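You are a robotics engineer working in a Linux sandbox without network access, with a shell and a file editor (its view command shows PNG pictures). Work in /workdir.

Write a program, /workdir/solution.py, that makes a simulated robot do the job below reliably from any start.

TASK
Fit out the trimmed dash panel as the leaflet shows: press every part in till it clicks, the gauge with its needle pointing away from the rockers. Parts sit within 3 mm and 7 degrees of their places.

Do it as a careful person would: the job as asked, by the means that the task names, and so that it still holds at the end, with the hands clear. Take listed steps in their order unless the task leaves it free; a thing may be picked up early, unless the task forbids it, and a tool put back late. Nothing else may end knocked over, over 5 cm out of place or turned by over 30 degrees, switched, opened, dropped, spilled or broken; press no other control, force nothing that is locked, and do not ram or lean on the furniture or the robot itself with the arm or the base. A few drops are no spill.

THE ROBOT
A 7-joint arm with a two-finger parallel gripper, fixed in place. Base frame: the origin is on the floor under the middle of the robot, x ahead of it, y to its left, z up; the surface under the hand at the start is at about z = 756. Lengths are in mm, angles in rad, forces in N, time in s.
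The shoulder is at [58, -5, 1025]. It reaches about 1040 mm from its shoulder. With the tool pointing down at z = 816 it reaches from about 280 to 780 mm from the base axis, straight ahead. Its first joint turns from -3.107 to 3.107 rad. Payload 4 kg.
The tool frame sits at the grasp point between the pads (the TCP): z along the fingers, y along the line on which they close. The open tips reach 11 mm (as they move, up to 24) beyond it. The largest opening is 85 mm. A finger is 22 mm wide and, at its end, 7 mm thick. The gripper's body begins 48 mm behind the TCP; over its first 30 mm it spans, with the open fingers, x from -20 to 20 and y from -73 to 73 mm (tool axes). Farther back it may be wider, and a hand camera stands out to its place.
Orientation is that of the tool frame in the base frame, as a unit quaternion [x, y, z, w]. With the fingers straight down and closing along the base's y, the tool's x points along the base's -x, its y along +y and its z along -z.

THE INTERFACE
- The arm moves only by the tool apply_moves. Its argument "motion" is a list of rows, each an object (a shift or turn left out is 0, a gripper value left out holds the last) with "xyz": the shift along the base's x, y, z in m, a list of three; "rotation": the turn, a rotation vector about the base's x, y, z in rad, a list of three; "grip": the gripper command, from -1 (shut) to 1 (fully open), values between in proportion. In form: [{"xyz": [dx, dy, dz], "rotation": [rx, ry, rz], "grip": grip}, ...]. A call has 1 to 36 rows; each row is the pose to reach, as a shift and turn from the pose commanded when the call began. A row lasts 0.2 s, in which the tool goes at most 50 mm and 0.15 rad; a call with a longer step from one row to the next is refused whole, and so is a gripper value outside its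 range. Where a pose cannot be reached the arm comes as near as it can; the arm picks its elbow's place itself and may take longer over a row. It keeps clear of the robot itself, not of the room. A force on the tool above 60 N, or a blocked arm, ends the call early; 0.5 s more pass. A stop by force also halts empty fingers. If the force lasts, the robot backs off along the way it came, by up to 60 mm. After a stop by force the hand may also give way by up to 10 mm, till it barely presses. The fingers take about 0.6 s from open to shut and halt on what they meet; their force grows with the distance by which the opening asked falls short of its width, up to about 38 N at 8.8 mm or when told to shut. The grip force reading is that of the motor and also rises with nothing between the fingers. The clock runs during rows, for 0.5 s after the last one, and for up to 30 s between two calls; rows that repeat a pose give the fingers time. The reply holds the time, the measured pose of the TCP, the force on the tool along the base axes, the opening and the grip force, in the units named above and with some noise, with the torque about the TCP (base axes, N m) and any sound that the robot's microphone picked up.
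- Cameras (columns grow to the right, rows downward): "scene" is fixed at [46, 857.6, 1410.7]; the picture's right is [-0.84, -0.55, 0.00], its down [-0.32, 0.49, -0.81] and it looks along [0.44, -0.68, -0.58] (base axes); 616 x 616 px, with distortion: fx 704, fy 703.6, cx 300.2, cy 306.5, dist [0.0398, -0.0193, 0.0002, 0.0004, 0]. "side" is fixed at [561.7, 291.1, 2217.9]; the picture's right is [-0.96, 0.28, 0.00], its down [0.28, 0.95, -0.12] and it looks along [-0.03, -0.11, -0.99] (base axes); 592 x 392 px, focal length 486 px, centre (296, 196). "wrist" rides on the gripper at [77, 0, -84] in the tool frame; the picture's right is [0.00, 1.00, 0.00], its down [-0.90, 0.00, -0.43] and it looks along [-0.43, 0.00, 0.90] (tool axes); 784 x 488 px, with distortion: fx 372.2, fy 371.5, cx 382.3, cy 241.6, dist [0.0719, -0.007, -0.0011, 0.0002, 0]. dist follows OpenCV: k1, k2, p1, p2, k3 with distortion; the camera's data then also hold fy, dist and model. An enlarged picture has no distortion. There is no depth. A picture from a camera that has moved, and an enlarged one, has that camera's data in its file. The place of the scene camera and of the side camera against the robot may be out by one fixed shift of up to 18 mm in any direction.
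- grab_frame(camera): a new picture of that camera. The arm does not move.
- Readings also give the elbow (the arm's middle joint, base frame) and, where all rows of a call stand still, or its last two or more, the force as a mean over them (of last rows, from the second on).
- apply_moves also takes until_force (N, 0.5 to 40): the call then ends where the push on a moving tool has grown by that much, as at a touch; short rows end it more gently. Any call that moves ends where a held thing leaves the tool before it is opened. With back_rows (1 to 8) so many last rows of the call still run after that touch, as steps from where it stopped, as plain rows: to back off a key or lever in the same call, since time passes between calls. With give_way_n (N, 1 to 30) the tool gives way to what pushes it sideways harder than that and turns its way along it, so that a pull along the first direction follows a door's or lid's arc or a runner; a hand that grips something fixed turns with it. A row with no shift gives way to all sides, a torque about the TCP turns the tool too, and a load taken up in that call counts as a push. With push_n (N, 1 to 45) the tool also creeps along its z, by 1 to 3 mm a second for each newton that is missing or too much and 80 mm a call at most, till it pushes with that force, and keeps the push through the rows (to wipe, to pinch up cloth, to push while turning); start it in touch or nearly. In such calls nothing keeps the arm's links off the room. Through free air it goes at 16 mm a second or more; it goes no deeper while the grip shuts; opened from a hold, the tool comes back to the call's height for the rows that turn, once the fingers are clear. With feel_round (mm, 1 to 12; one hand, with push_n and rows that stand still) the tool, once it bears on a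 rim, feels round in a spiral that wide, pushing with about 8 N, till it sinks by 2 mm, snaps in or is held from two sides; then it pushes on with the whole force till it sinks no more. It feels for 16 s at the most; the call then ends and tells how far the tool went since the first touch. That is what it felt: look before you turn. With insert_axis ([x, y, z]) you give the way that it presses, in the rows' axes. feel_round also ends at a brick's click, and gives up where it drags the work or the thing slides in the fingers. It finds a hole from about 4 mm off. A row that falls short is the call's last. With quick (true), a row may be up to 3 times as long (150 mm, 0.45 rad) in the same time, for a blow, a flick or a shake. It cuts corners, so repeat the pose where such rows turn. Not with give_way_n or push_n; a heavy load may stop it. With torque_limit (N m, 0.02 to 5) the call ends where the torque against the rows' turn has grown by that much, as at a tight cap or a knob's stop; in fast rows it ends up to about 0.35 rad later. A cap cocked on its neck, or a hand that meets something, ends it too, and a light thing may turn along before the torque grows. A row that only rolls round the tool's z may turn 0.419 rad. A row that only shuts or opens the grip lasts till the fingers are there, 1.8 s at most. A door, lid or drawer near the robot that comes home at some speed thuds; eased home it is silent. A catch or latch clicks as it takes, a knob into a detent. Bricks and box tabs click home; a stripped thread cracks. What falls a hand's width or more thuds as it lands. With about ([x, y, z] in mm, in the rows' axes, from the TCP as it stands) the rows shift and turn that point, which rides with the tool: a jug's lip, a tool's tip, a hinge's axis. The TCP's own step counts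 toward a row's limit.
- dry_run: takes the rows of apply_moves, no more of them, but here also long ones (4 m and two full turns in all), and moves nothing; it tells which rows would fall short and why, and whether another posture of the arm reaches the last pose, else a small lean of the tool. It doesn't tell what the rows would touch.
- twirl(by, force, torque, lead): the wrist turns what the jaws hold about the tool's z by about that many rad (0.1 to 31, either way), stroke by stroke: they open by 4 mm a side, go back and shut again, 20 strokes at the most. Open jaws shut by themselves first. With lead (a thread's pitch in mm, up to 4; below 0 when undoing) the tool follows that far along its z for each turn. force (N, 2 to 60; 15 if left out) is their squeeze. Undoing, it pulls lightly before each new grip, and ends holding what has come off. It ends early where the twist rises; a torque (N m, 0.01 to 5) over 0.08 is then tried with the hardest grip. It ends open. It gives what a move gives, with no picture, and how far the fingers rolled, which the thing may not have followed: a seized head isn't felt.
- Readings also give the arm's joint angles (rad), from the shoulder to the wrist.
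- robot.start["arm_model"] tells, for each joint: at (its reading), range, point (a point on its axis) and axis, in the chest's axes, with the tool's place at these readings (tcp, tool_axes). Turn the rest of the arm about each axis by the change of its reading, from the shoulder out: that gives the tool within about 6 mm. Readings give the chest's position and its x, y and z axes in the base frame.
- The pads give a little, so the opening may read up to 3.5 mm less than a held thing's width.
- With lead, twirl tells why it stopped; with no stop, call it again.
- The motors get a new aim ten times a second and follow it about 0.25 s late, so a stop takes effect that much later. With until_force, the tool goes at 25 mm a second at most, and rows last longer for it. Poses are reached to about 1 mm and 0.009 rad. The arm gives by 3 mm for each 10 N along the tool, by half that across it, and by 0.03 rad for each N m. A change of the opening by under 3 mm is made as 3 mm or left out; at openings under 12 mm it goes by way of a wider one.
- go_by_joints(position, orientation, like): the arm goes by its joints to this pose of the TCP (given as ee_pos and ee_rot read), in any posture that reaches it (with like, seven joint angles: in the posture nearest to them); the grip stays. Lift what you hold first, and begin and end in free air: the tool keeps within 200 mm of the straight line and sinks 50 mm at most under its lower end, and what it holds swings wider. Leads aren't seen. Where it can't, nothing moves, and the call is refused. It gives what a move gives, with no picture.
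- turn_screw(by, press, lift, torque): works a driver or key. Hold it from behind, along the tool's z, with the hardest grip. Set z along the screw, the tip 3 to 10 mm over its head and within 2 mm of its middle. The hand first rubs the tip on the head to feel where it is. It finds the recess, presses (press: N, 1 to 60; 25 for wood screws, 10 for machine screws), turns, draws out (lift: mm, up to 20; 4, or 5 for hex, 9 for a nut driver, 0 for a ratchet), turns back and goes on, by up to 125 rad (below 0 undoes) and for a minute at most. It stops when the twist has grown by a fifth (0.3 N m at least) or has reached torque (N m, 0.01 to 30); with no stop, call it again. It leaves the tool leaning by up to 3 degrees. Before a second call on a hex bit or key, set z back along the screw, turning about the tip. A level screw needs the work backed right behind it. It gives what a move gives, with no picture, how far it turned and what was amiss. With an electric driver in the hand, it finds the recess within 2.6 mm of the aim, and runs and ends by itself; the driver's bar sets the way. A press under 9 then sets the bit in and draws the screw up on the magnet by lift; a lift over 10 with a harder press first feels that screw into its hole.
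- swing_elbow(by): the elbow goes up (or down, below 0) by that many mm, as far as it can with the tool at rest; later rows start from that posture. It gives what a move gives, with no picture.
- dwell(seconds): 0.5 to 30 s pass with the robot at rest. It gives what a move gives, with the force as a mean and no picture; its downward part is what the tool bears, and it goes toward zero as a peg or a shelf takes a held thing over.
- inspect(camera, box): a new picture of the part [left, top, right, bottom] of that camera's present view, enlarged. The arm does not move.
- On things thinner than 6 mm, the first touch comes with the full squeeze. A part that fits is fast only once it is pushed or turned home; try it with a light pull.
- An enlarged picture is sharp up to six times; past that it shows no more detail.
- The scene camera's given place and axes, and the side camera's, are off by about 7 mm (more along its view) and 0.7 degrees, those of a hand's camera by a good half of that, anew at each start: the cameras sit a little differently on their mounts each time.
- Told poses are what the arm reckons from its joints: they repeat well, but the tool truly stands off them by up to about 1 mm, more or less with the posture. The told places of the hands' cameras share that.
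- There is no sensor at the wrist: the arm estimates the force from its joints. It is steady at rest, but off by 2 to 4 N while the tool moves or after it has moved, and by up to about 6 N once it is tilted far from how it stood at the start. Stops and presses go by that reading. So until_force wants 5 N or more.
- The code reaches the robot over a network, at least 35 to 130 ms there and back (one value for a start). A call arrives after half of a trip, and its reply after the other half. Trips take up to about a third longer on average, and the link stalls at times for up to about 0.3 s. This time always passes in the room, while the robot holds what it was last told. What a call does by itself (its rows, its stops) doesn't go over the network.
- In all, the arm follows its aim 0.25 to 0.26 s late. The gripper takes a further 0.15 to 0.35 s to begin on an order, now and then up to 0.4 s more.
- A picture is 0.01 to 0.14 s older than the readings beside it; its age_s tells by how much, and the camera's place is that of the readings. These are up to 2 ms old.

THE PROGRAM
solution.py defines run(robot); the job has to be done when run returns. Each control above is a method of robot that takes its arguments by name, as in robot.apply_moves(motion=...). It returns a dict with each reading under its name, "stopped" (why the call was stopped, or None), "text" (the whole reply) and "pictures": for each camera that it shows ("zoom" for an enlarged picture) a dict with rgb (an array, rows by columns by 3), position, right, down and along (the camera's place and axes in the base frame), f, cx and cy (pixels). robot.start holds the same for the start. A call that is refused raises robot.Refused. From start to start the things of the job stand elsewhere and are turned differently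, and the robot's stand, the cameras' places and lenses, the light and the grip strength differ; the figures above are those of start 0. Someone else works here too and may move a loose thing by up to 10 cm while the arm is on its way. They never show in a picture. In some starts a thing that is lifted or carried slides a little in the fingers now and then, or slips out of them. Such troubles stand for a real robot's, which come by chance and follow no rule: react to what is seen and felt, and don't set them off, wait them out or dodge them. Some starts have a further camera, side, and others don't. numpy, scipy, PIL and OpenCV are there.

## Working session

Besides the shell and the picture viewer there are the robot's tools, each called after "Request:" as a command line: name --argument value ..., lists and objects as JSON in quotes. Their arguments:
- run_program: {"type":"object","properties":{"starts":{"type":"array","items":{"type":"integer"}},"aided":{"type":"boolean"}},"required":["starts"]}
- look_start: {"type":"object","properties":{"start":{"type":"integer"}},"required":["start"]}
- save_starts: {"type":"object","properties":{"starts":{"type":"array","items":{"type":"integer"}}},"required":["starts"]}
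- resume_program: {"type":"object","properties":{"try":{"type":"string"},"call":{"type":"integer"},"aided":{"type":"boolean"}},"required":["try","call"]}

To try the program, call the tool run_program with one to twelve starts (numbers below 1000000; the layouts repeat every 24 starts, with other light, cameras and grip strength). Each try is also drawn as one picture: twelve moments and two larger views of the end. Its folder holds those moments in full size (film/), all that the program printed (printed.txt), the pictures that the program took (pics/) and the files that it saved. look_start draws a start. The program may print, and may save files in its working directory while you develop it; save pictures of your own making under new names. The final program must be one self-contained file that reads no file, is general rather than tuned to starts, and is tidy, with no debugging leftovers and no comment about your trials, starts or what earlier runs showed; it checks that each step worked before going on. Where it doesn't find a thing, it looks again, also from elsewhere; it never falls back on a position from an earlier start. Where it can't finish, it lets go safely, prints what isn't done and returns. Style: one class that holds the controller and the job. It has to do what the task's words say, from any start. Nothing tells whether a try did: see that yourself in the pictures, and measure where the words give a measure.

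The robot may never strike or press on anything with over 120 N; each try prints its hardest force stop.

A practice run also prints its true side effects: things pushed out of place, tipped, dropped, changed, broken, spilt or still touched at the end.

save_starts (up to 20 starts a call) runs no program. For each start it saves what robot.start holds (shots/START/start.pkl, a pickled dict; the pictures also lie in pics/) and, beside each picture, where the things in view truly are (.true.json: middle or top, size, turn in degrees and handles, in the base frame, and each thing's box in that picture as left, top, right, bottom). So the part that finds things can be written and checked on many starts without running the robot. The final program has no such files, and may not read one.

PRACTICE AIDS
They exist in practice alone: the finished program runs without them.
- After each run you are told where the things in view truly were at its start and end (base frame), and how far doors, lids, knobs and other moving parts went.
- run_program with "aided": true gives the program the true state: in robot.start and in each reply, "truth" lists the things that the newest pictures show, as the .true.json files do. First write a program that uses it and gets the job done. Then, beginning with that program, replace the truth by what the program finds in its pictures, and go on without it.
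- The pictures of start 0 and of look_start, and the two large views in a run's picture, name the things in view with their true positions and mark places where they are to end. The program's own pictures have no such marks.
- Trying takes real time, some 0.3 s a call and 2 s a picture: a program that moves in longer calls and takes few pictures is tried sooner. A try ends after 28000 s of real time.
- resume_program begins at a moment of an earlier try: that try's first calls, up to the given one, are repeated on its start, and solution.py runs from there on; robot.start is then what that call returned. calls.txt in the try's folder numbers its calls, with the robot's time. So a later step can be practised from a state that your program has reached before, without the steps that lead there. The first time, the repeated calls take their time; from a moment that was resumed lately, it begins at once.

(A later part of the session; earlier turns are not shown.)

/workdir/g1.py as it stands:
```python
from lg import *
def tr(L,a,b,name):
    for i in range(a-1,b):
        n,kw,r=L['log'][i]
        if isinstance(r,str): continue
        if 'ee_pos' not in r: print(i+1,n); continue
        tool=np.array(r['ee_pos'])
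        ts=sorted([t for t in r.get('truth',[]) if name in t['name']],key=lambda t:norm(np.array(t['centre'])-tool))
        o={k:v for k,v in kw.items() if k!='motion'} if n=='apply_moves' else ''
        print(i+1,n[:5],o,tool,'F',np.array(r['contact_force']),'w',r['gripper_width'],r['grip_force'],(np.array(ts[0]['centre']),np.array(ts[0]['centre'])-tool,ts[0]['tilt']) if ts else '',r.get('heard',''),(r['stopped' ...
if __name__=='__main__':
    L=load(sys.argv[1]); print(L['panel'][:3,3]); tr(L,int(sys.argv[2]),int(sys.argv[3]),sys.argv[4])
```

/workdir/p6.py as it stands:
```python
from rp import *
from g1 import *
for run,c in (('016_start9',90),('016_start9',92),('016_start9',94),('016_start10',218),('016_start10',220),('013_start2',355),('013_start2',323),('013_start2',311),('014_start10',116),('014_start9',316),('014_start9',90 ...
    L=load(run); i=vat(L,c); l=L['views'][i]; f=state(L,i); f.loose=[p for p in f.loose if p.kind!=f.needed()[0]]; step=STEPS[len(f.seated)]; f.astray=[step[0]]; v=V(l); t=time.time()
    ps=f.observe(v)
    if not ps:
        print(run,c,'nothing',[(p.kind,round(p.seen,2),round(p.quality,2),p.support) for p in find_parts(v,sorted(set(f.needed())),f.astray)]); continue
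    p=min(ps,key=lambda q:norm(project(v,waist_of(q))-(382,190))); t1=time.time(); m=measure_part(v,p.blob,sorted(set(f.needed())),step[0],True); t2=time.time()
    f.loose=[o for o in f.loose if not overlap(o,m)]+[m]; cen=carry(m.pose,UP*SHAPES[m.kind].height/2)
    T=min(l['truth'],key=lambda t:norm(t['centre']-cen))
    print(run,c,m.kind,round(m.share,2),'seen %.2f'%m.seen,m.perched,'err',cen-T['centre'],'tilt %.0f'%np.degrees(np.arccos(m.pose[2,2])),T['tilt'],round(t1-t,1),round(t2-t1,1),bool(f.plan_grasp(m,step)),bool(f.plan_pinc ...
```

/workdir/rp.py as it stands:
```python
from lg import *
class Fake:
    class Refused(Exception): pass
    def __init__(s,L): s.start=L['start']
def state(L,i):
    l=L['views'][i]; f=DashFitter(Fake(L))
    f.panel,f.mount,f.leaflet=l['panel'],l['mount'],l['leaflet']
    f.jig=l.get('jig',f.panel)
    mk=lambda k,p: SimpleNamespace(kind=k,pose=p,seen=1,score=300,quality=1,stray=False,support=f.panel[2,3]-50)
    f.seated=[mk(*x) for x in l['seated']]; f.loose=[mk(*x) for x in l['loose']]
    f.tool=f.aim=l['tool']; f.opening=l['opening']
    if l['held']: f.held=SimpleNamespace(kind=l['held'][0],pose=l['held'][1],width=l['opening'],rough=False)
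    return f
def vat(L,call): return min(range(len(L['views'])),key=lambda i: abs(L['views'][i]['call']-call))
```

```bash
cd /workdir && sed -n 1,270p src/p6.py
```

```text
    # ------------------------------------------------------------ the parts on the bench

    def needed(self):
        """The kinds of the parts still to be fitted, one for each."""
        return [kind for kind, _, _ in STEPS[len(self.seated):]]

    def on_table(self, part):
        return part.support < self.panel[2, 3] - TABLE_DEPTH + 3

    def forget(self, part):
        self.loose = [other for other in self.loose if other is not part]

    def cover_fitted(self, view):
        for part in self.seated:
            cover_part(view, SHAPES[part.kind], part.pose)

    def remember(self, new):
        """List a part that was seen, unless a known part accounts better for what is in its place."""
        rivals = [old for old in self.loose if overlap(old, new)]
        better = [old for old in rivals
                  if (new.seen <= min(old.seen, 0.9) if old.kind == new.kind else old.score > new.score)]
        self.loose = [old for old in self.loose if not overlap(old, new)] + better
        if not better or new.kind in self.astray and all(old.kind != new.kind for old in better):
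            self.loose.append(new)

    def observe(self, view):
        """Bring the list of loose parts up to date with a view; returns the parts found in it."""
        weigh_paints(view, self.panel, self.jig, self.leaflet, self.seated)
        self.loose = [part for part in self.loose if not has_gone(view, part)]
        found = [part for part in find_parts(view, sorted(set(self.needed())), self.astray)
                 if part.seen > 0.4 and (self.on_table(part) or part.kind in self.astray)]
        for part in found:
            self.remember(part)
        return found

    def view_bench(self, x, y, aside=0.0):
        """A view from high above a place given in the panel's frame."""
        return self.look_at(carry(self.panel, (x, y, -35)), 380, yaw_of(self.panel) + np.pi / 2 + aside)

    def survey(self):
        """Look the bench over for the leaflet and the parts."""
        views = [self.view_bench(x, y) for x, y in SURVEY]
        for view in views:
            weigh_paints(view, self.panel, self.jig, self.leaflet)
        self.leaflet = match_leaflet(views, self.panel) or self.leaflet
        self.jig = match_jig(views, self.panel)
        for view in views:
            self.observe(view)

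    def search(self):
        """Views in which to find a missing part: where it was last seen, then all over, from several sides."""
        place = self.last_seen
        for aside in (0, 1.6, -1.6):
            yield self.look_at(place, 300, self.bearing(place) + aside, 0.1)
        for aside in (0, 1.2, -1.2):
            for x, y in SURVEY + FAR_SURVEY:
                yield self.view_bench(x, y, aside)

    def examine(self, part, grasp):
        """Look at an upright part from the side of its grasp; returns what stands there, measured, or None."""
        place = waist_of(part)
        view = self.look_at(place, 175, *(tool_angles(grasp.tool) if grasp else (self.bearing(place), 0)))
        self.forget(part)
        found = [new for new in self.observe(view) if norm(waist_of(new) - place) < 45 and new.blob.any()]
        if not found:
            return None
        nearest = min(found, key=lambda new: norm(waist_of(new) - place))
        part = measure_upright(view, nearest.blob, sorted(set(self.needed())))
        return part if part and part.seen > 0.8 and self.on_table(part) else None

    def examine_stray(self, part, aside):
        """Look from three sides at a part that may rest anyhow; returns it, measured."""
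        place, views = waist_of(part), []
        for side in (2.1, -2.1, 0):
            views.append(self.look_at(place, 195, self.bearing(place) + aside + side, 0))
            self.observe(views[-1])
        return measure_stray(views, part.kind, place)

    def locate(self, step):
        """Find a loose part for a step and measure it, or return None."""
        kind, search, doubts = step[0], self.search(), []

        def doubted(part):
            return sum(norm(waist_of(part) - place) < 20 for place in doubts)

        while len(doubts) < 24:
            parts = sorted((part for part in self.loose if part.kind == kind and doubted(part) < 3),
                           key=lambda part: (doubted(part), -min(part.seen * part.quality, 0.45), self.on_table(part)))
            if not parts:
                view, self.astray = next(search, None), [kind]
                if view is None:
                    break
                self.observe(view)
                continue
            plans = ((part, self.plan_grasp(part, step)) for part in parts)
            part, grasp = next((plan for plan in plans if plan[1] or plan[0].stray), (parts[0], None))
            self.last_seen, looks = waist_of(part), doubted(part)
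            if looks or part.stray or self.astray:
                part = self.examine_stray(part, (0, 0.6, -0.6)[looks])
            else:
                part = self.examine(part, grasp)
            if part and part.share > (0.55, 0.5, 0.45)[looks]:
                self.loose = [other for other in self.loose if not overlap(other, part)] + [part]
                if part.kind == kind:
                    return part
            doubts.append(self.last_seen)
        return None

    def confirm(self, part):
        """Look at a measured part once more, from where the hand is now, and correct its pose."""
        shape, view = SHAPES[part.kind], self.snapshot()
        if part.stray:
            frame, share = fit_part([view], shape, part.pose, all_freedoms(0.7, 0.03))
        else:
            freedoms = upright_freedoms(shape, 0.8, 0.03) + [shift_along(part.sight, 4)]
            frame, share = fit_part([view], shape, part.pose, freedoms)
            near_fixture = block_distances(waist_of(part), bench_blocks(self.jig)[1:])[0].min() < 20
            if not near_fixture or abs(frame[2, 3] - part.support) < 4:
                frame = settle(view, shape, frame, part.support)
        if share < min(0.42, 0.7 * part.share):
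            self.forget(part)
            raise RuntimeError(f'the {part.kind} is no longer where it was')
        part.pose = frame

    # ------------------------------------------------------------ picking up

    def seat_of(self, step, panel=None):
        """The pose of a step's part when it is home."""
        kind, x, y = step
        return (self.panel if panel is None else panel) @ level((x, y, -SHAPES[kind].stem_length))

    def plan_grasp(self, part, step):
        """A deep grasp with the hand as nearly along the part as reach and room allow, or None.

        It takes the head and leaves the stem's end free, or takes the stem of a part on its head.
        """
        shape, axis = SHAPES[part.kind], part.pose[:3, 2]
        ring, middle = (STEM, (shape.stem_length - 8.4) * UP) if axis[2] < -0.8 else (HEAD, shape.waist)
        if abs(axis[2]) < 0.95:
            headings = np.arctan2(axis[1], axis[0]) + np.array([0, np.pi])
        elif shape.square:
            headings = yaw_of(part.pose) + np.arange(4) * np.pi / 2
        else:
            headings = tool_angles(self.aim)[0] + np.radians(np.arange(0, 360, 10))
        bites = (1.5, 4, 6, 8.5) if ring == HEAD else (1.5, 4)
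        heading, lean, bite, aside = grid(headings, np.arange(-10, 11) * 0.1, bites, (-6, 0, 6)).T
        axes = tool_axes(heading, lean)
        lengthwise = shape.square & (abs(axes[:, :, 1] @ part.pose[:3, 1]) > 0.7)
        widths = 2 * shape.halves[ring, lengthwise.astype(int)]
        contact = np.c_[aside, 0 * aside, tip_depth(widths) - bite]
        tools = pose(axes, carry(part.pose, middle) - np.einsum('nij,nj->ni', axes, contact))

        # The part's axis in tool axes, and how far the fingertips reach past the contact either way along it.
        across, _, along = (axis @ axes).T
        slant = np.arccos(np.clip(-along, -1, 1))
        toward_foot, toward_top = (11 * abs(across) + side * (aside * across - bite * along) for side in (1, -1))
        costs = 1.5 * slant + 0.07 * (8.5 - bite) + 0.02 * abs(aside) + 0.15 * (shape.square & ~lengthwise)
        if ring == HEAD:
            costs += 0.6 * (across < -0.55)     # the camera would come down on the panel
            costs += np.interp(middle[2] - toward_foot, (4.5, 5, 7), (0.8, 0.3, 0))
        else:
            costs[toward_top > 7.5] = np.inf
        if axis[2] > 0.95 and (shape.square or part.kind == 'gauge'):
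            seats = self.seat_of(step) @ level((0, 0, 0), np.array([0, np.pi][:1 + shape.square]))
            costs += 0.5 * ~np.any([arm_joints(seat @ inv(part.pose) @ tools, self.shoulder)[1] for seat in seats], 0)
        return self.best_grasp(part, tools, widths, costs, rough=False)

    def plan_pinch(self, part):
        """Any hold by which a part can be lifted out of a tight place, or None."""
        heading, lean, cant = grid(np.radians(np.arange(0, 360, 15)), np.arange(-3, 4) * 0.25,
                                   (-0.5, -0.25, 0, 0.25, 0.5)).T
        axes = tool_axes(heading, lean) @ turn(np.outer(cant, (1, 0, 0)))
        corners = carry(part.pose, SHAPES[part.kind].corners)
        corners = corners[corners[:, 2] > corners[:, 2].min() + 0.3 * np.ptp(corners[:, 2])] @ axes
        contacts = []
        for reach in (corners[..., 1], -corners[..., 1]):
            outermost = reach > reach.max(1, keepdims=True) - 0.3
            contacts.append(np.einsum('nc,nck->nk', outermost, corners) / outermost.sum(1, keepdims=True))
        middle, span = np.mean(contacts, 0), abs(contacts[0] - contacts[1])
        number, bite, aside = grid(range(len(axes)), (0, 2.5, 5), (-9, -5, 0, 5, 9)).T
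        number = number.astype(int)
        axes, middle, span = axes[number], middle[number], span[number]
        widths = 2 * np.ceil(span[:, 1] / 2)
        offsets = np.c_[aside, 0 * aside, tip_depth(widths) - span[:, 2] / 2 - bite]
        tools = pose(axes, np.einsum('nij,nj->ni', axes, middle - offsets))
        skew = np.hypot(span[:, 0], span[:, 2]) / widths
        costs = 2 * skew + abs(lean[number]) + abs(cant[number]) - 0.12 * bite + 0.04 * abs(aside)
        return self.best_grasp(part, tools, widths, np.where(abs(aside) + span[:, 0] / 2 < 11, costs, np.inf), True)

    def best_grasp(self, part, tools, widths, costs, rough):
        """The cheapest of these grasps for which there is room, with the opening to go in by, or None."""
        headings = tool_angles(tools)[0]
        costs = (costs + 0.1 * abs(wrap(headings - self.bearing(tools[:, :3, 3])))
                 + 0.05 * abs(wrap(headings - tool_angles(self.aim)[0])))
        costs[~arm_joints(shifted(tools, 85 * UP), self.shoulder, slack=0.05)[1]] = np.inf
        for tool in self.failed:
            alike = norm(turn_between(tool, tools), axis=1) < 0.35
            costs[alike & (norm(tools[:, :3, 3] - tool[:3, 3], axis=1) < 20)] += 3
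        plans, blocks = [], self.obstacles(part)
        for width, gap in grid(np.unique(widths), (5, 2.5)):
            body = np.r_[hand_points(width + 2 * gap), pad_points(width)]
            best, cost = self.choose(tools, np.where(widths == width, costs, np.inf), body, blocks, 0.7, 5)
            plans.append((cost + 0.3 * (gap < 5), best, width + 2 * gap))
        _, best, opening = min(plans, key=lambda plan: plan[0])
        if best is None:
            return None
        return SimpleNamespace(tool=tools[best], width=widths[best], opening=opening, rough=rough)

    def grasp(self, part, step):
        """Close the fingers on a measured part, after a last look from just above it."""
        for _ in range(3):
            failures = sum(norm(tool[:3, 3] - waist_of(part)) < 45 for tool in self.failed)
            grasp = failures % 4 < 2 and self.plan_grasp(part, step) or self.plan_pinch(part)
            planned = part.pose
            if grasp is None:
                raise RuntimeError(f'no room to grasp the {part.kind}')
            lowest = carry(grasp.tool, hand_points(grasp.opening))[:, 2].min()
            top = carry(part.pose, SHAPES[part.kind].corners)[:, 2].max()
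            self.travel(shifted(grasp.tool, (top + 10 - lowest) * UP), grasp.opening)
            if abs(self.opening - grasp.opening) > 2:
                self.set_opening(grasp.opening)
            self.confirm(part)
            goal = part.pose @ inv(planned) @ grasp.tool
            if norm((goal - grasp.tool)[:3, 3]) < 2:
                break
        self.failed.append(goal)
        if not self.follow(self.line(goal, 4), until_force=7):
            raise RuntimeError(f'the fingers met something beside the {part.kind}')
        self.set_opening(0)
        self.forget(part)
        if not (6 if grasp.rough else grasp.width - 4) < self.opening < grasp.width + 2:
            self.set_opening(max(grasp.opening, self.opening + 6))
            raise RuntimeError(f'the fingers did not close on the {part.kind}')
        self.loose, self.failed = [other for other in self.loose if self.on_table(other)], []
        self.held = SimpleNamespace(kind=part.kind, pose=inv(self.tool) @ part.pose, rough=grasp.rough,
                                    width=self.opening if grasp.rough else grasp.width)
        self.held.pose = squeezed(self.held)

    def check_hold(self):
        if not -4 < self.opening - self.held.width < 2:
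            raise RuntimeError(f'the {self.held.kind} has slipped')

    def rise(self, height):
        self.follow(self.line(shifted(self.aim, height * UP), 15))

    def release(self):
        """Open the fingers a little and rise clear."""
        self.last_seen, self.held = carry(self.tool, waist_of(self.held)), None
        self.set_opening(max(self.opening + 6, 14))
        self.rise(40)

    def measure_hold(self, also=np.zeros((0, 3))):
        """See how the part lies in the fingers; returns the enlarged view, which also shows these points."""
        shape = SHAPES[self.held.kind]
        view = self.zoom_on(np.r_[carry(self.tool @ self.held.pose, shape.corners), also], 10)
        ahead, closing, _ = view.tool[:3, :3].T
        frame, fits = view.tool @ self.held.pose, []
        for slide, doubt in ((0, 1), (3, 3)):
            freedoms = [shift_along(np.cross(closing, UP), doubt), shift_along(closing, 0.5),
                        shift_along(UP, 0.3 + slide), turn_about(closing, 0.04 * doubt)]
            freedoms += [turn_about(frame[:3, 2], 0.02)] * shape.square
            fitted, share = fit_part([view], shape, shifted(frame, -slide * UP), freedoms, between_pads)
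            fits.append((share - 0.02 * slide, fitted))
        share, fitted = max(fits, key=lambda fit: fit[0])
        if share > 0.35:
            self.held.pose = inv(view.tool) @ with_needle(view, shape, fitted)
        cover_part(view, shape, view.tool @ self.held.pose)
        return view
```

```bash
cd /workdir && sed -n 271,520p src/p6.py; cat src/dev.py src/x2.py src/x3.py
```

```text
    # ------------------------------------------------------------ putting in

    def plan_entry(self, step, panel):
        """The tool's pose with the held part as deep in its hole as the hand can bring it, or None."""
        shape, seat = SHAPES[step[0]], self.seat_of(step, panel)
        spins = np.radians(np.arange(0, 360, 180 if shape.square else 10))
        if shape.kind != 'gauge' and not shape.square:
            spins = spins + tool_angles(self.aim)[0] - tool_angles(seat @ inv(self.held.pose))[0]
        free = carry(inv(self.held.pose), pad_points(self.held.width))[:, 2].min()
        deepest = min(free - 0.5, shape.stem_length - 2)
        if deepest < 2.6 or self.held.pose[2, 2] > -0.6 or self.held.rough:
            return None
        spin, depth = grid(spins, np.arange(deepest, 2.5, -1.5)).T
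        tools = seat @ level(np.outer(shape.stem_length - depth, UP), spin) @ inv(self.held.pose)
        headings = tool_angles(tools)[0]
        costs = (0.1 * abs(wrap(headings - self.bearing(seat[:3, 3])))
                 + 0.12 * abs(wrap(headings - tool_angles(self.aim)[0]))
                 + np.interp(depth, (3.5, 7, 20), (1.2, 0.4, 0)) + 2 * (shape.kind == 'gauge') * (spin > 0))
        blocks = self.leaflet + [part_block(part) for part in self.loose + self.seated]
        blocks.append(block(self.panel, 0, 0, 160, 95, -4))
        best, _ = self.choose(tools, costs, hand_points(self.held.width + 6), blocks, -1, 4)
        return None if best is None else tools[best]

    def insert(self, step):
        """Bring the held part over its hole and lower it in; tells whether it is in."""
        for attempt in range(3):
            panel, goal = self.panel, self.plan_entry(step, self.panel)
            for _ in range(3):
                if goal is None:
                    return False
                hover = self.over_hole(goal, panel, 30 + 0.4 * SHAPES[step[0]].halves[HEAD, 0])
                self.travel(hover)
                self.check_hold()
                view = self.measure_hold(carry(self.panel, hole_corners(step)))
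                self.cover_fitted(view)
                freedoms = [shift_along(axis, size) for axis, size in zip(np.eye(3), (1.5, 1.5, 0.3))]
                seen, share = fit_holes(view, self.panel, STEPS[len(self.seated):], freedoms)
                panel = seen if share > 0.45 else self.panel
                goal = self.plan_entry(step, panel)
                if goal is not None and norm(turn_between(hover, goal)) < 0.3:
                    if self.enter(goal, panel, 3 + attempt):
                        return True
                    break
        return False

    def over_hole(self, goal, panel, gap):
        """A tool pose moved up till the held part's foot is this far over the panel."""
        return shifted(goal, (panel[2, 3] + gap - (goal @ self.held.pose)[2, 3]) * UP)

    def enter(self, goal, panel, spiral):
        """Lower the held part into its hole, feeling round if it meets the rim; tells whether it is in."""
        above, rim = self.over_hole(goal, panel, 3.5), self.over_hole(goal, panel, 0)[2, 3]
        self.follow(self.line(above, 12))
        for _ in range(2):
            error = above[:3, 3] - self.tool[:3, 3]
            if norm(error[:2]) > 0.45:
                self.follow(self.line(shifted(self.aim, error)))
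        self.check_hold()
        self.follow(self.line(shifted(self.aim, (goal[2, 3] - self.tool[2, 3]) * UP), 2.2), until_force=6)
        entered = rim - min(0.6 * (rim - goal[2, 3]), 5)
        if self.tool[2, 3] > entered:
            self.check_hold()
            self.follow(np.array([self.aim] * 2), push_n=9, feel_round=spiral, insert_axis=[0, 0, -1])
            self.aim = self.tool
        self.check_hold()
        if self.tool[2, 3] < entered:
            return True
        self.rise(25)
        return False

    def part_in_hole(self, step):
        """Look at a step's hole; returns the part if it stands in there."""
        shape, seat = SHAPES[step[0]], self.seat_of(step)
        view = self.look_at(carry(seat, shape.waist), 165, self.bearing(seat[:3, 3]), 0)
        self.cover_fitted(view)
        freedoms = [shift_along(axis, 1.3) for axis in np.eye(3)] + [turn_about(UP, 0.02)] * shape.square
        frame, share = fit_part([view], shape, shifted(seat, UP), freedoms)
        if share < 0.42:
            return None
        return SimpleNamespace(kind=shape.kind, pose=with_needle(view, shape, frame), share=share,
                               support=frame[2, 3], stray=False, sight=np.zeros(3))

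    def align_needle(self, step):
        """Turn the gauge in its hole till its needle points away from the rockers."""
        for _ in range(5):
            gauge = self.part_in_hole(step)
            if gauge is None:
                raise RuntimeError('the gauge is not in its hole')
            middle, error = gauge.pose[:3, 3], wrap(yaw_of(self.panel) - yaw_of(gauge.pose))
            if abs(error) < 0.05:
                return
            self.grasp(gauge, step)
            goals = level(middle, error * np.linspace(1, 0, 13)) @ level(-middle) @ shifted(self.aim, 2 * UP)
            self.follow(self.line(goals[arm_joints(goals, self.shoulder, slack=0.12)[1].argmax()]))
            self.release()
        raise RuntimeError('the needle could not be turned right')

    def press(self, step, leeway):
        """Touch a part in its hole with the shut fingers; if it stands low enough, push till it clicks."""
        shape = SHAPES[step[0]]
        top = carry(self.seat_of(step), (0, 0, shape.height + tip_depth(0)))
        turns = np.radians(np.arange(-180, 180, 15))
        tools = pose(tool_axes(tool_angles(self.aim)[0] + turns, 0), top)
        best, _ = self.choose(tools, 0.1 * abs(turns), hand_points(0), self.obstacles(), 0, 5)
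        if best is None:
            raise RuntimeError(f'no room to press on the {shape.kind}')
        self.travel(shifted(tools[best], (shape.stem_length + 8) * UP), 0)
        if self.opening > 3:
            self.set_opening(0)
        self.follow(self.line(shifted(tools[best], -7 * UP), 3.5), until_force=6)
        touch = self.tool[2, 3]
        if not -3.5 < touch - top[2] < leeway:
            raise RuntimeError(f'the {shape.kind} does not stand in its hole')
        for force in (18, 25, 32, 39):
            if not self.clicked:
                depth = self.aim[2, 3] - min(touch, self.tool[2, 3] + 1) + force / PUSH_STIFFNESS
                self.follow(self.line(shifted(self.aim, -depth * UP), 3.5))
        self.follow(self.line(shifted(tools[best], 35 * UP), 15))
        if not self.clicked:
            raise RuntimeError(f'the {shape.kind} did not click')

    def free_spots(self):
        """The best places on the table to put a part down: roomy, well in reach and near."""
        spots = carry(self.panel, grid(np.arange(-500, 501, 25), np.arange(-100, 251, 25), [-TABLE_DEPTH]))
        room = block_distances(spots, self.obstacles()[1:])[0].min(1)
        merit = (np.minimum(room, 90) - 0.2 * abs(norm(spots[:, :2] - self.shoulder[:2], axis=1) - 520)
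                 - 0.03 * norm(spots - self.tool[:3, 3], axis=1))
        return spots[np.argsort(-merit)[:16]]

    def set_down(self):
        """Put the held part down on a free spot: upright if the hand can lean so far, else on its side."""
        self.measure_hold()
        shape, axis, spots = SHAPES[self.held.kind], self.held.pose[:3, 2], self.free_spots()
        slant = np.arctan2(-axis[0], -axis[2])
        tilts = [abs(slant)] if self.held.rough else [0, 1.35, 1.55, 1.75]
        rank, heading, tilt = grid(range(len(spots)), np.radians(np.arange(0, 360, 15)), tilts).T
        spots, lean = spots[rank.astype(int)], np.sign(slant) * tilt - slant
        hands = pose(tool_axes(heading, lean))
        parts = hands @ self.held.pose
        lowest = np.minimum(carry(parts, shape.corners)[..., 2].min(1),
                            carry(hands, pad_points(self.held.width))[..., 2].min(1))
        tools = shifted(hands, spots - np.c_[carry(parts, shape.waist[None])[:, 0, :2], lowest])
        costs = (0.03 * rank + 2 * tilt + 0.5 * abs(lean) + self.random.uniform(0, 0.2, len(rank))
                 + 0.1 * abs(wrap(heading - self.bearing(spots))))
        costs[(abs(lean) > 1.05) | ~arm_joints(shifted(tools, 60 * UP), self.shoulder)[1]] = np.inf

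        # A part on its side should point so that the hand can lean along it for the next grasp.
        toward_foot = np.arctan2(-parts[:, 1, 2], -parts[:, 0, 2])
        for next_lean, height in grid((0.5, 0.7, 0.9), (20, 100)):
            regrasps = pose(tool_axes(toward_foot, next_lean), spots + height * UP)
            costs += 0.25 * (tilt > 0) * ~arm_joints(regrasps, self.shoulder)[1]
        best, _ = self.choose(shifted(tools, 4 * UP), costs, hand_points(self.held.width + 8), self.obstacles(), 2, 4)
        if best is None:
            raise RuntimeError(f'no place to put the {shape.kind} down')
        self.travel(shifted(tools[best], 45 * UP))
        self.check_hold()
        self.lower_and_release(50)

    def lower_and_release(self, most):
        """Go down till the held part touches, and let go of it there."""
        self.follow(self.line(shifted(self.aim, -most * UP), 3), until_force=5)
        self.release()

    # ------------------------------------------------------------ the job

    def recover(self):
        """After trouble: rise, put down what is still held, and see what lies there now."""
        self.last_seen = np.r_[self.tool[:2, 3], self.panel[2, 3] - 30] if self.held else self.last_seen
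        self.astray, self.aim = self.needed()[:1], self.tool
        self.rise(30)
        if self.held and self.opening > 5:
            self.held.width = self.opening
            try:
                self.set_down()
            except RuntimeError:
                if self.opening > 5:
                    self.lower_and_release(300)
        self.held = None

    def fetch(self, step):
        """Pick up a part for a step and leave it standing in its hole."""
        part = self.locate(step)
        if part is None:
            raise LookupError(f'no {step[0]} was found')
        self.grasp(part, step)
        self.rise(45)
        self.check_hold()
        if not self.insert(step):
            raise RuntimeError(f'the {part.kind} must be grasped anew')
        self.release()

    def fit(self, step):
        """Carry out one step of the leaflet."""
        kind, missed = step[0], 0
        self.clicked, self.astray, self.failed = False, [], []
        for attempt in range(20):
            try:
                in_hole = attempt > 0 and missed < 2 and self.part_in_hole(step)
                if not in_hole:
                    if attempt:
                        self.observe(next(self.search()))
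                    missed = 0
                    self.fetch(step)
                missed += 1
                if kind == 'gauge':
                    self.align_needle(step)
                self.press(step, SHAPES[kind].stem_length + 3 if in_hole else 4.5)
                self.seated.append(SimpleNamespace(kind=kind, pose=self.seat_of(step)))
                return
            except (RuntimeError, self.robot.Refused) as trouble:
                print(f'{kind}: {trouble}')
                self.recover()
        raise RuntimeError(f'the {kind} could not be fitted')

    def withdraw(self):
        """Take the empty hand well clear of the work."""
        try:
            self.travel(self.resting_pose(), FULL_OPENING)
        except RuntimeError:
            self.aim = self.tool
            self.rise(100)

    def run(self):
        try:
            self.sight_panel()
            self.unwind()
            self.calibrate()
            self.survey()
            self.last_seen = self.panel[:3, 3]
            for step in STEPS:
                self.fit(step)
        except (RuntimeError, LookupError, self.robot.Refused) as trouble:
            print(f'Stopped, as {trouble}.')
        if self.panel is not None:
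            self.withdraw()
        print(f'Not fitted: {", ".join(self.needed())}.' if self.needed() else 'All parts have clicked in.')


def run(robot):
    DashFitter(robot).run()
import pickle, inspect, time, traceback
np.set_printoptions(suppress=True, precision=2, linewidth=200)
class Rec:
    def __init__(s, robot): s.r=robot; s.start=robot.start; s.Refused=robot.Refused; s.log=[]; s.last=None
    def __getattr__(s, name):
        def call(**kw):
            try: r=getattr(s.r,name)(**kw)
            except s.Refused as e: s.log.append((name,kw,str(e))); print('REFUSED',name,e); raise
            s.log.append((name,kw,r)); s.last=r; return r
        return call
class Dev(DashFitter):
    views=[]
    def snapshot(s, box=None):
        v=DashFitter.snapshot(s,box)
        s.views.append(dict(call=len(s.robot.log),tag=[f.function for f in inspect.stack()[1:4]],pic=list(s.robot.last['pictures'].values())[0],tool=v.tool,opening=s.opening,mount=s.mount,panel=s.panel,jig=s.jig,leaflet=s.leaflet,
            seated=[(p.kind,p.pose) for p in s.seated],loose=[(p.kind,p.pose) for p in s.loose],held=s.held and (s.held.kind,s.held.pose),truth=s.robot.last.get('truth')))
        return v
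def dev(robot,job):
    r=Rec(robot); f=Dev(r); t=time.process_time()
    try: job(f)
    except Exception: traceback.print_exc(file=__import__('sys').stdout)
    print('cpu',round(time.process_time()-t,1),'calls',len(r.log),'t',f.reply['t'])
    pickle.dump(dict(views=f.views,log=r.log,start=robot.start,mount=f.mount,panel=f.panel),open('log.pkl','wb'))
import os,builtins
TR=open('trace.txt','w') if 'runs' in os.getcwd() else None
class Dev2(Dev):
    tr=[]
    def fit(s,step):
        s.tr=[]; t=s.reply['t']; s.odd=False; c=len(s.robot.log)
        try: Dev.fit(s,step)
        finally:
            print(step[0],'#%d %.0fs'%(c,s.reply['t']-t),*s.tr,file=TR,flush=True)
            if s.odd: print('>',step[0],'#%d %.0fs'%(c,s.reply['t']-t),re.sub(r'(S ){3,}',lambda m:'S*%d '%(len(m[0])//2),' '.join(x for x in s.tr if x[0] not in 'hpecl' and x!='H-').replace('[must be grasped anew] DOWN','D').replace('[dropped]',''))[:330])
    def follow(s,path,opening=None,**o):
        ok=Dev.follow(s,path,opening,**o); r=s.reply
        if 'feel_round' in o: s.tr.append('F' if 'sank' in (r['stopped'] or '') else 'F[%s]'%(r['stopped'] or '')[:90])
        elif not ok and 'until_force' not in o: s.tr.append('STOP#%d[%s]'%(len(s.robot.log),r['stopped'][18:44]))
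        if r.get('heard'): s.tr.append('%s@%.0f'%(r['heard'],r['contact_force'][2]))
        return ok
    def examine(s,*a):
        p=Dev.examine(s,*a); s.tr.append('x-' if p is None else 'x%.2f'%p.share+('' if p.pose[2,2]>.95 else '!%.1f'%p.pose[2,2])+('' if p.kind==s.needed()[0] else p.kind)); return p
    def examine_stray(s,*a):
        s.odd=True; p=Dev.examine_stray(s,*a); s.tr.append('X#%d:%.2f'%(len(s.robot.log),p.share)+('' if p.pose[2,2]>.95 else '!%.1f'%p.pose[2,2])+('' if p.kind==s.needed()[0] else p.kind)+('' if s.on_table(p) else '^')); return p
    def confirm(s,part):
        b=waist_of(part); Dev.confirm(s,part); s.tr.append('c(%.1f %.1f %.1f)'%tuple(s.tool[:3,:3].T@(waist_of(part)-b)))
    def grasp(s,part,step):
        Dev.grasp(s,part,step); s.tr.append('PINCH'*s.held.rough+'l%.1f,w%.1f,b%.1f'%(tool_angles(s.aim)[1],s.opening-s.held.width,tip_depth(s.opening)-waist_of(s.held)[2]))
    def measure_hold(s,*a):
        b=s.held.pose; v=Dev.measure_hold(s,*a); w=SHAPES[s.held.kind].waist; d=carry(s.held.pose,w)-carry(b,w)
        s.tr.append('h(%.1f %.1f %.1f %.0f)'%(*d,np.degrees(np.arcsin(np.cross(b[:3,2],s.held.pose[:3,2])[1])))); return v
    def enter(s,goal,panel,sp):
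        s.tr.append('p(%.1f %.1f %.1f)'%tuple((panel-s.panel)[:3,3])); r=Dev.enter(s,goal,panel,sp)
        e=(inv(goal)@s.tool)[:3,3]; s.tr.append('e(%.1f %.1f)'%tuple(e[:2])+('' if r else 'OUT')); return r
    def part_in_hole(s,step):
        p=Dev.part_in_hole(s,step); s.tr.append('H-' if p is None else 'H%.2f'%p.share+('/%.0f'%np.degrees(wrap(yaw_of(p.pose)-yaw_of(s.panel))))*(p.kind=='gauge')); return p
    def set_down(s):
        s.tr.append('DOWN#%d'%len(s.robot.log)); return Dev.set_down(s)
    def search(s):
        for v in Dev.search(s): s.tr.append('S'); s.odd=True; yield v
    def recover(s):
        s.odd=True; s.tr.append('R#%d[%s]'%(len(s.robot.log),s.why)); return Dev.recover(s)
Job=Dev2
def run(robot):
    global print
    r=Rec(robot); f=Job(r); t=time.process_time()
    def print(*a,**k):
        if len(a)==1 and re.match(r'[a-z ]+: ',str(a[0])): f.why=a[0].split(': ',1)[1].replace('the ','').replace(a[0].split(':')[0],'').strip()[:26]
        else: builtins.print(*a,**k)
    try: f.run()
    except Exception: traceback.print_exc(file=__import__('sys').stdout)
    print('cpu',round(time.process_time()-t,1),'calls',len(r.log),'t',f.reply['t'],'feels',sum('feel_round' in kw for n,kw,_ in r.log),'swings',sum(n=='swing_elbow' for n,kw,_ in r.log))
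    pickle.dump(dict(views=f.views,log=r.log,start=robot.start,mount=f.mount,panel=f.panel),open('log.pkl','wb'))
class Dev3(Dev2):
    rng=None; dropped=-1
    def travel(s,goal,opening=None):
        if s.rng is None: s.rng=np.random.default_rng(int(abs(s.robot.start['pictures']['wrist']['f']*10))+SEED)
        if s.held and s.dropped<len(s.seated) and inspect.stack()[1].function=='insert' and DROP(len(s.seated)):
            s.dropped=len(s.seated); path=s.route(goal,None)
            if path is not None and len(path)>3:
                k=s.rng.integers(0,len(path)-2); w=s.opening
                if k: Dev.follow(s,path[:k])
                Dev.follow(s,path[k:k+5],min(85,w+14)); s.set_opening(0); s.tr.append('DROP')
                raise RuntimeError('dropped')
        return Dev2.travel(s,goal,opening)
SEED=0
DROP=lambda n: n in (1,2,7,9,11,12,13,16,18)
Job=Dev3
```

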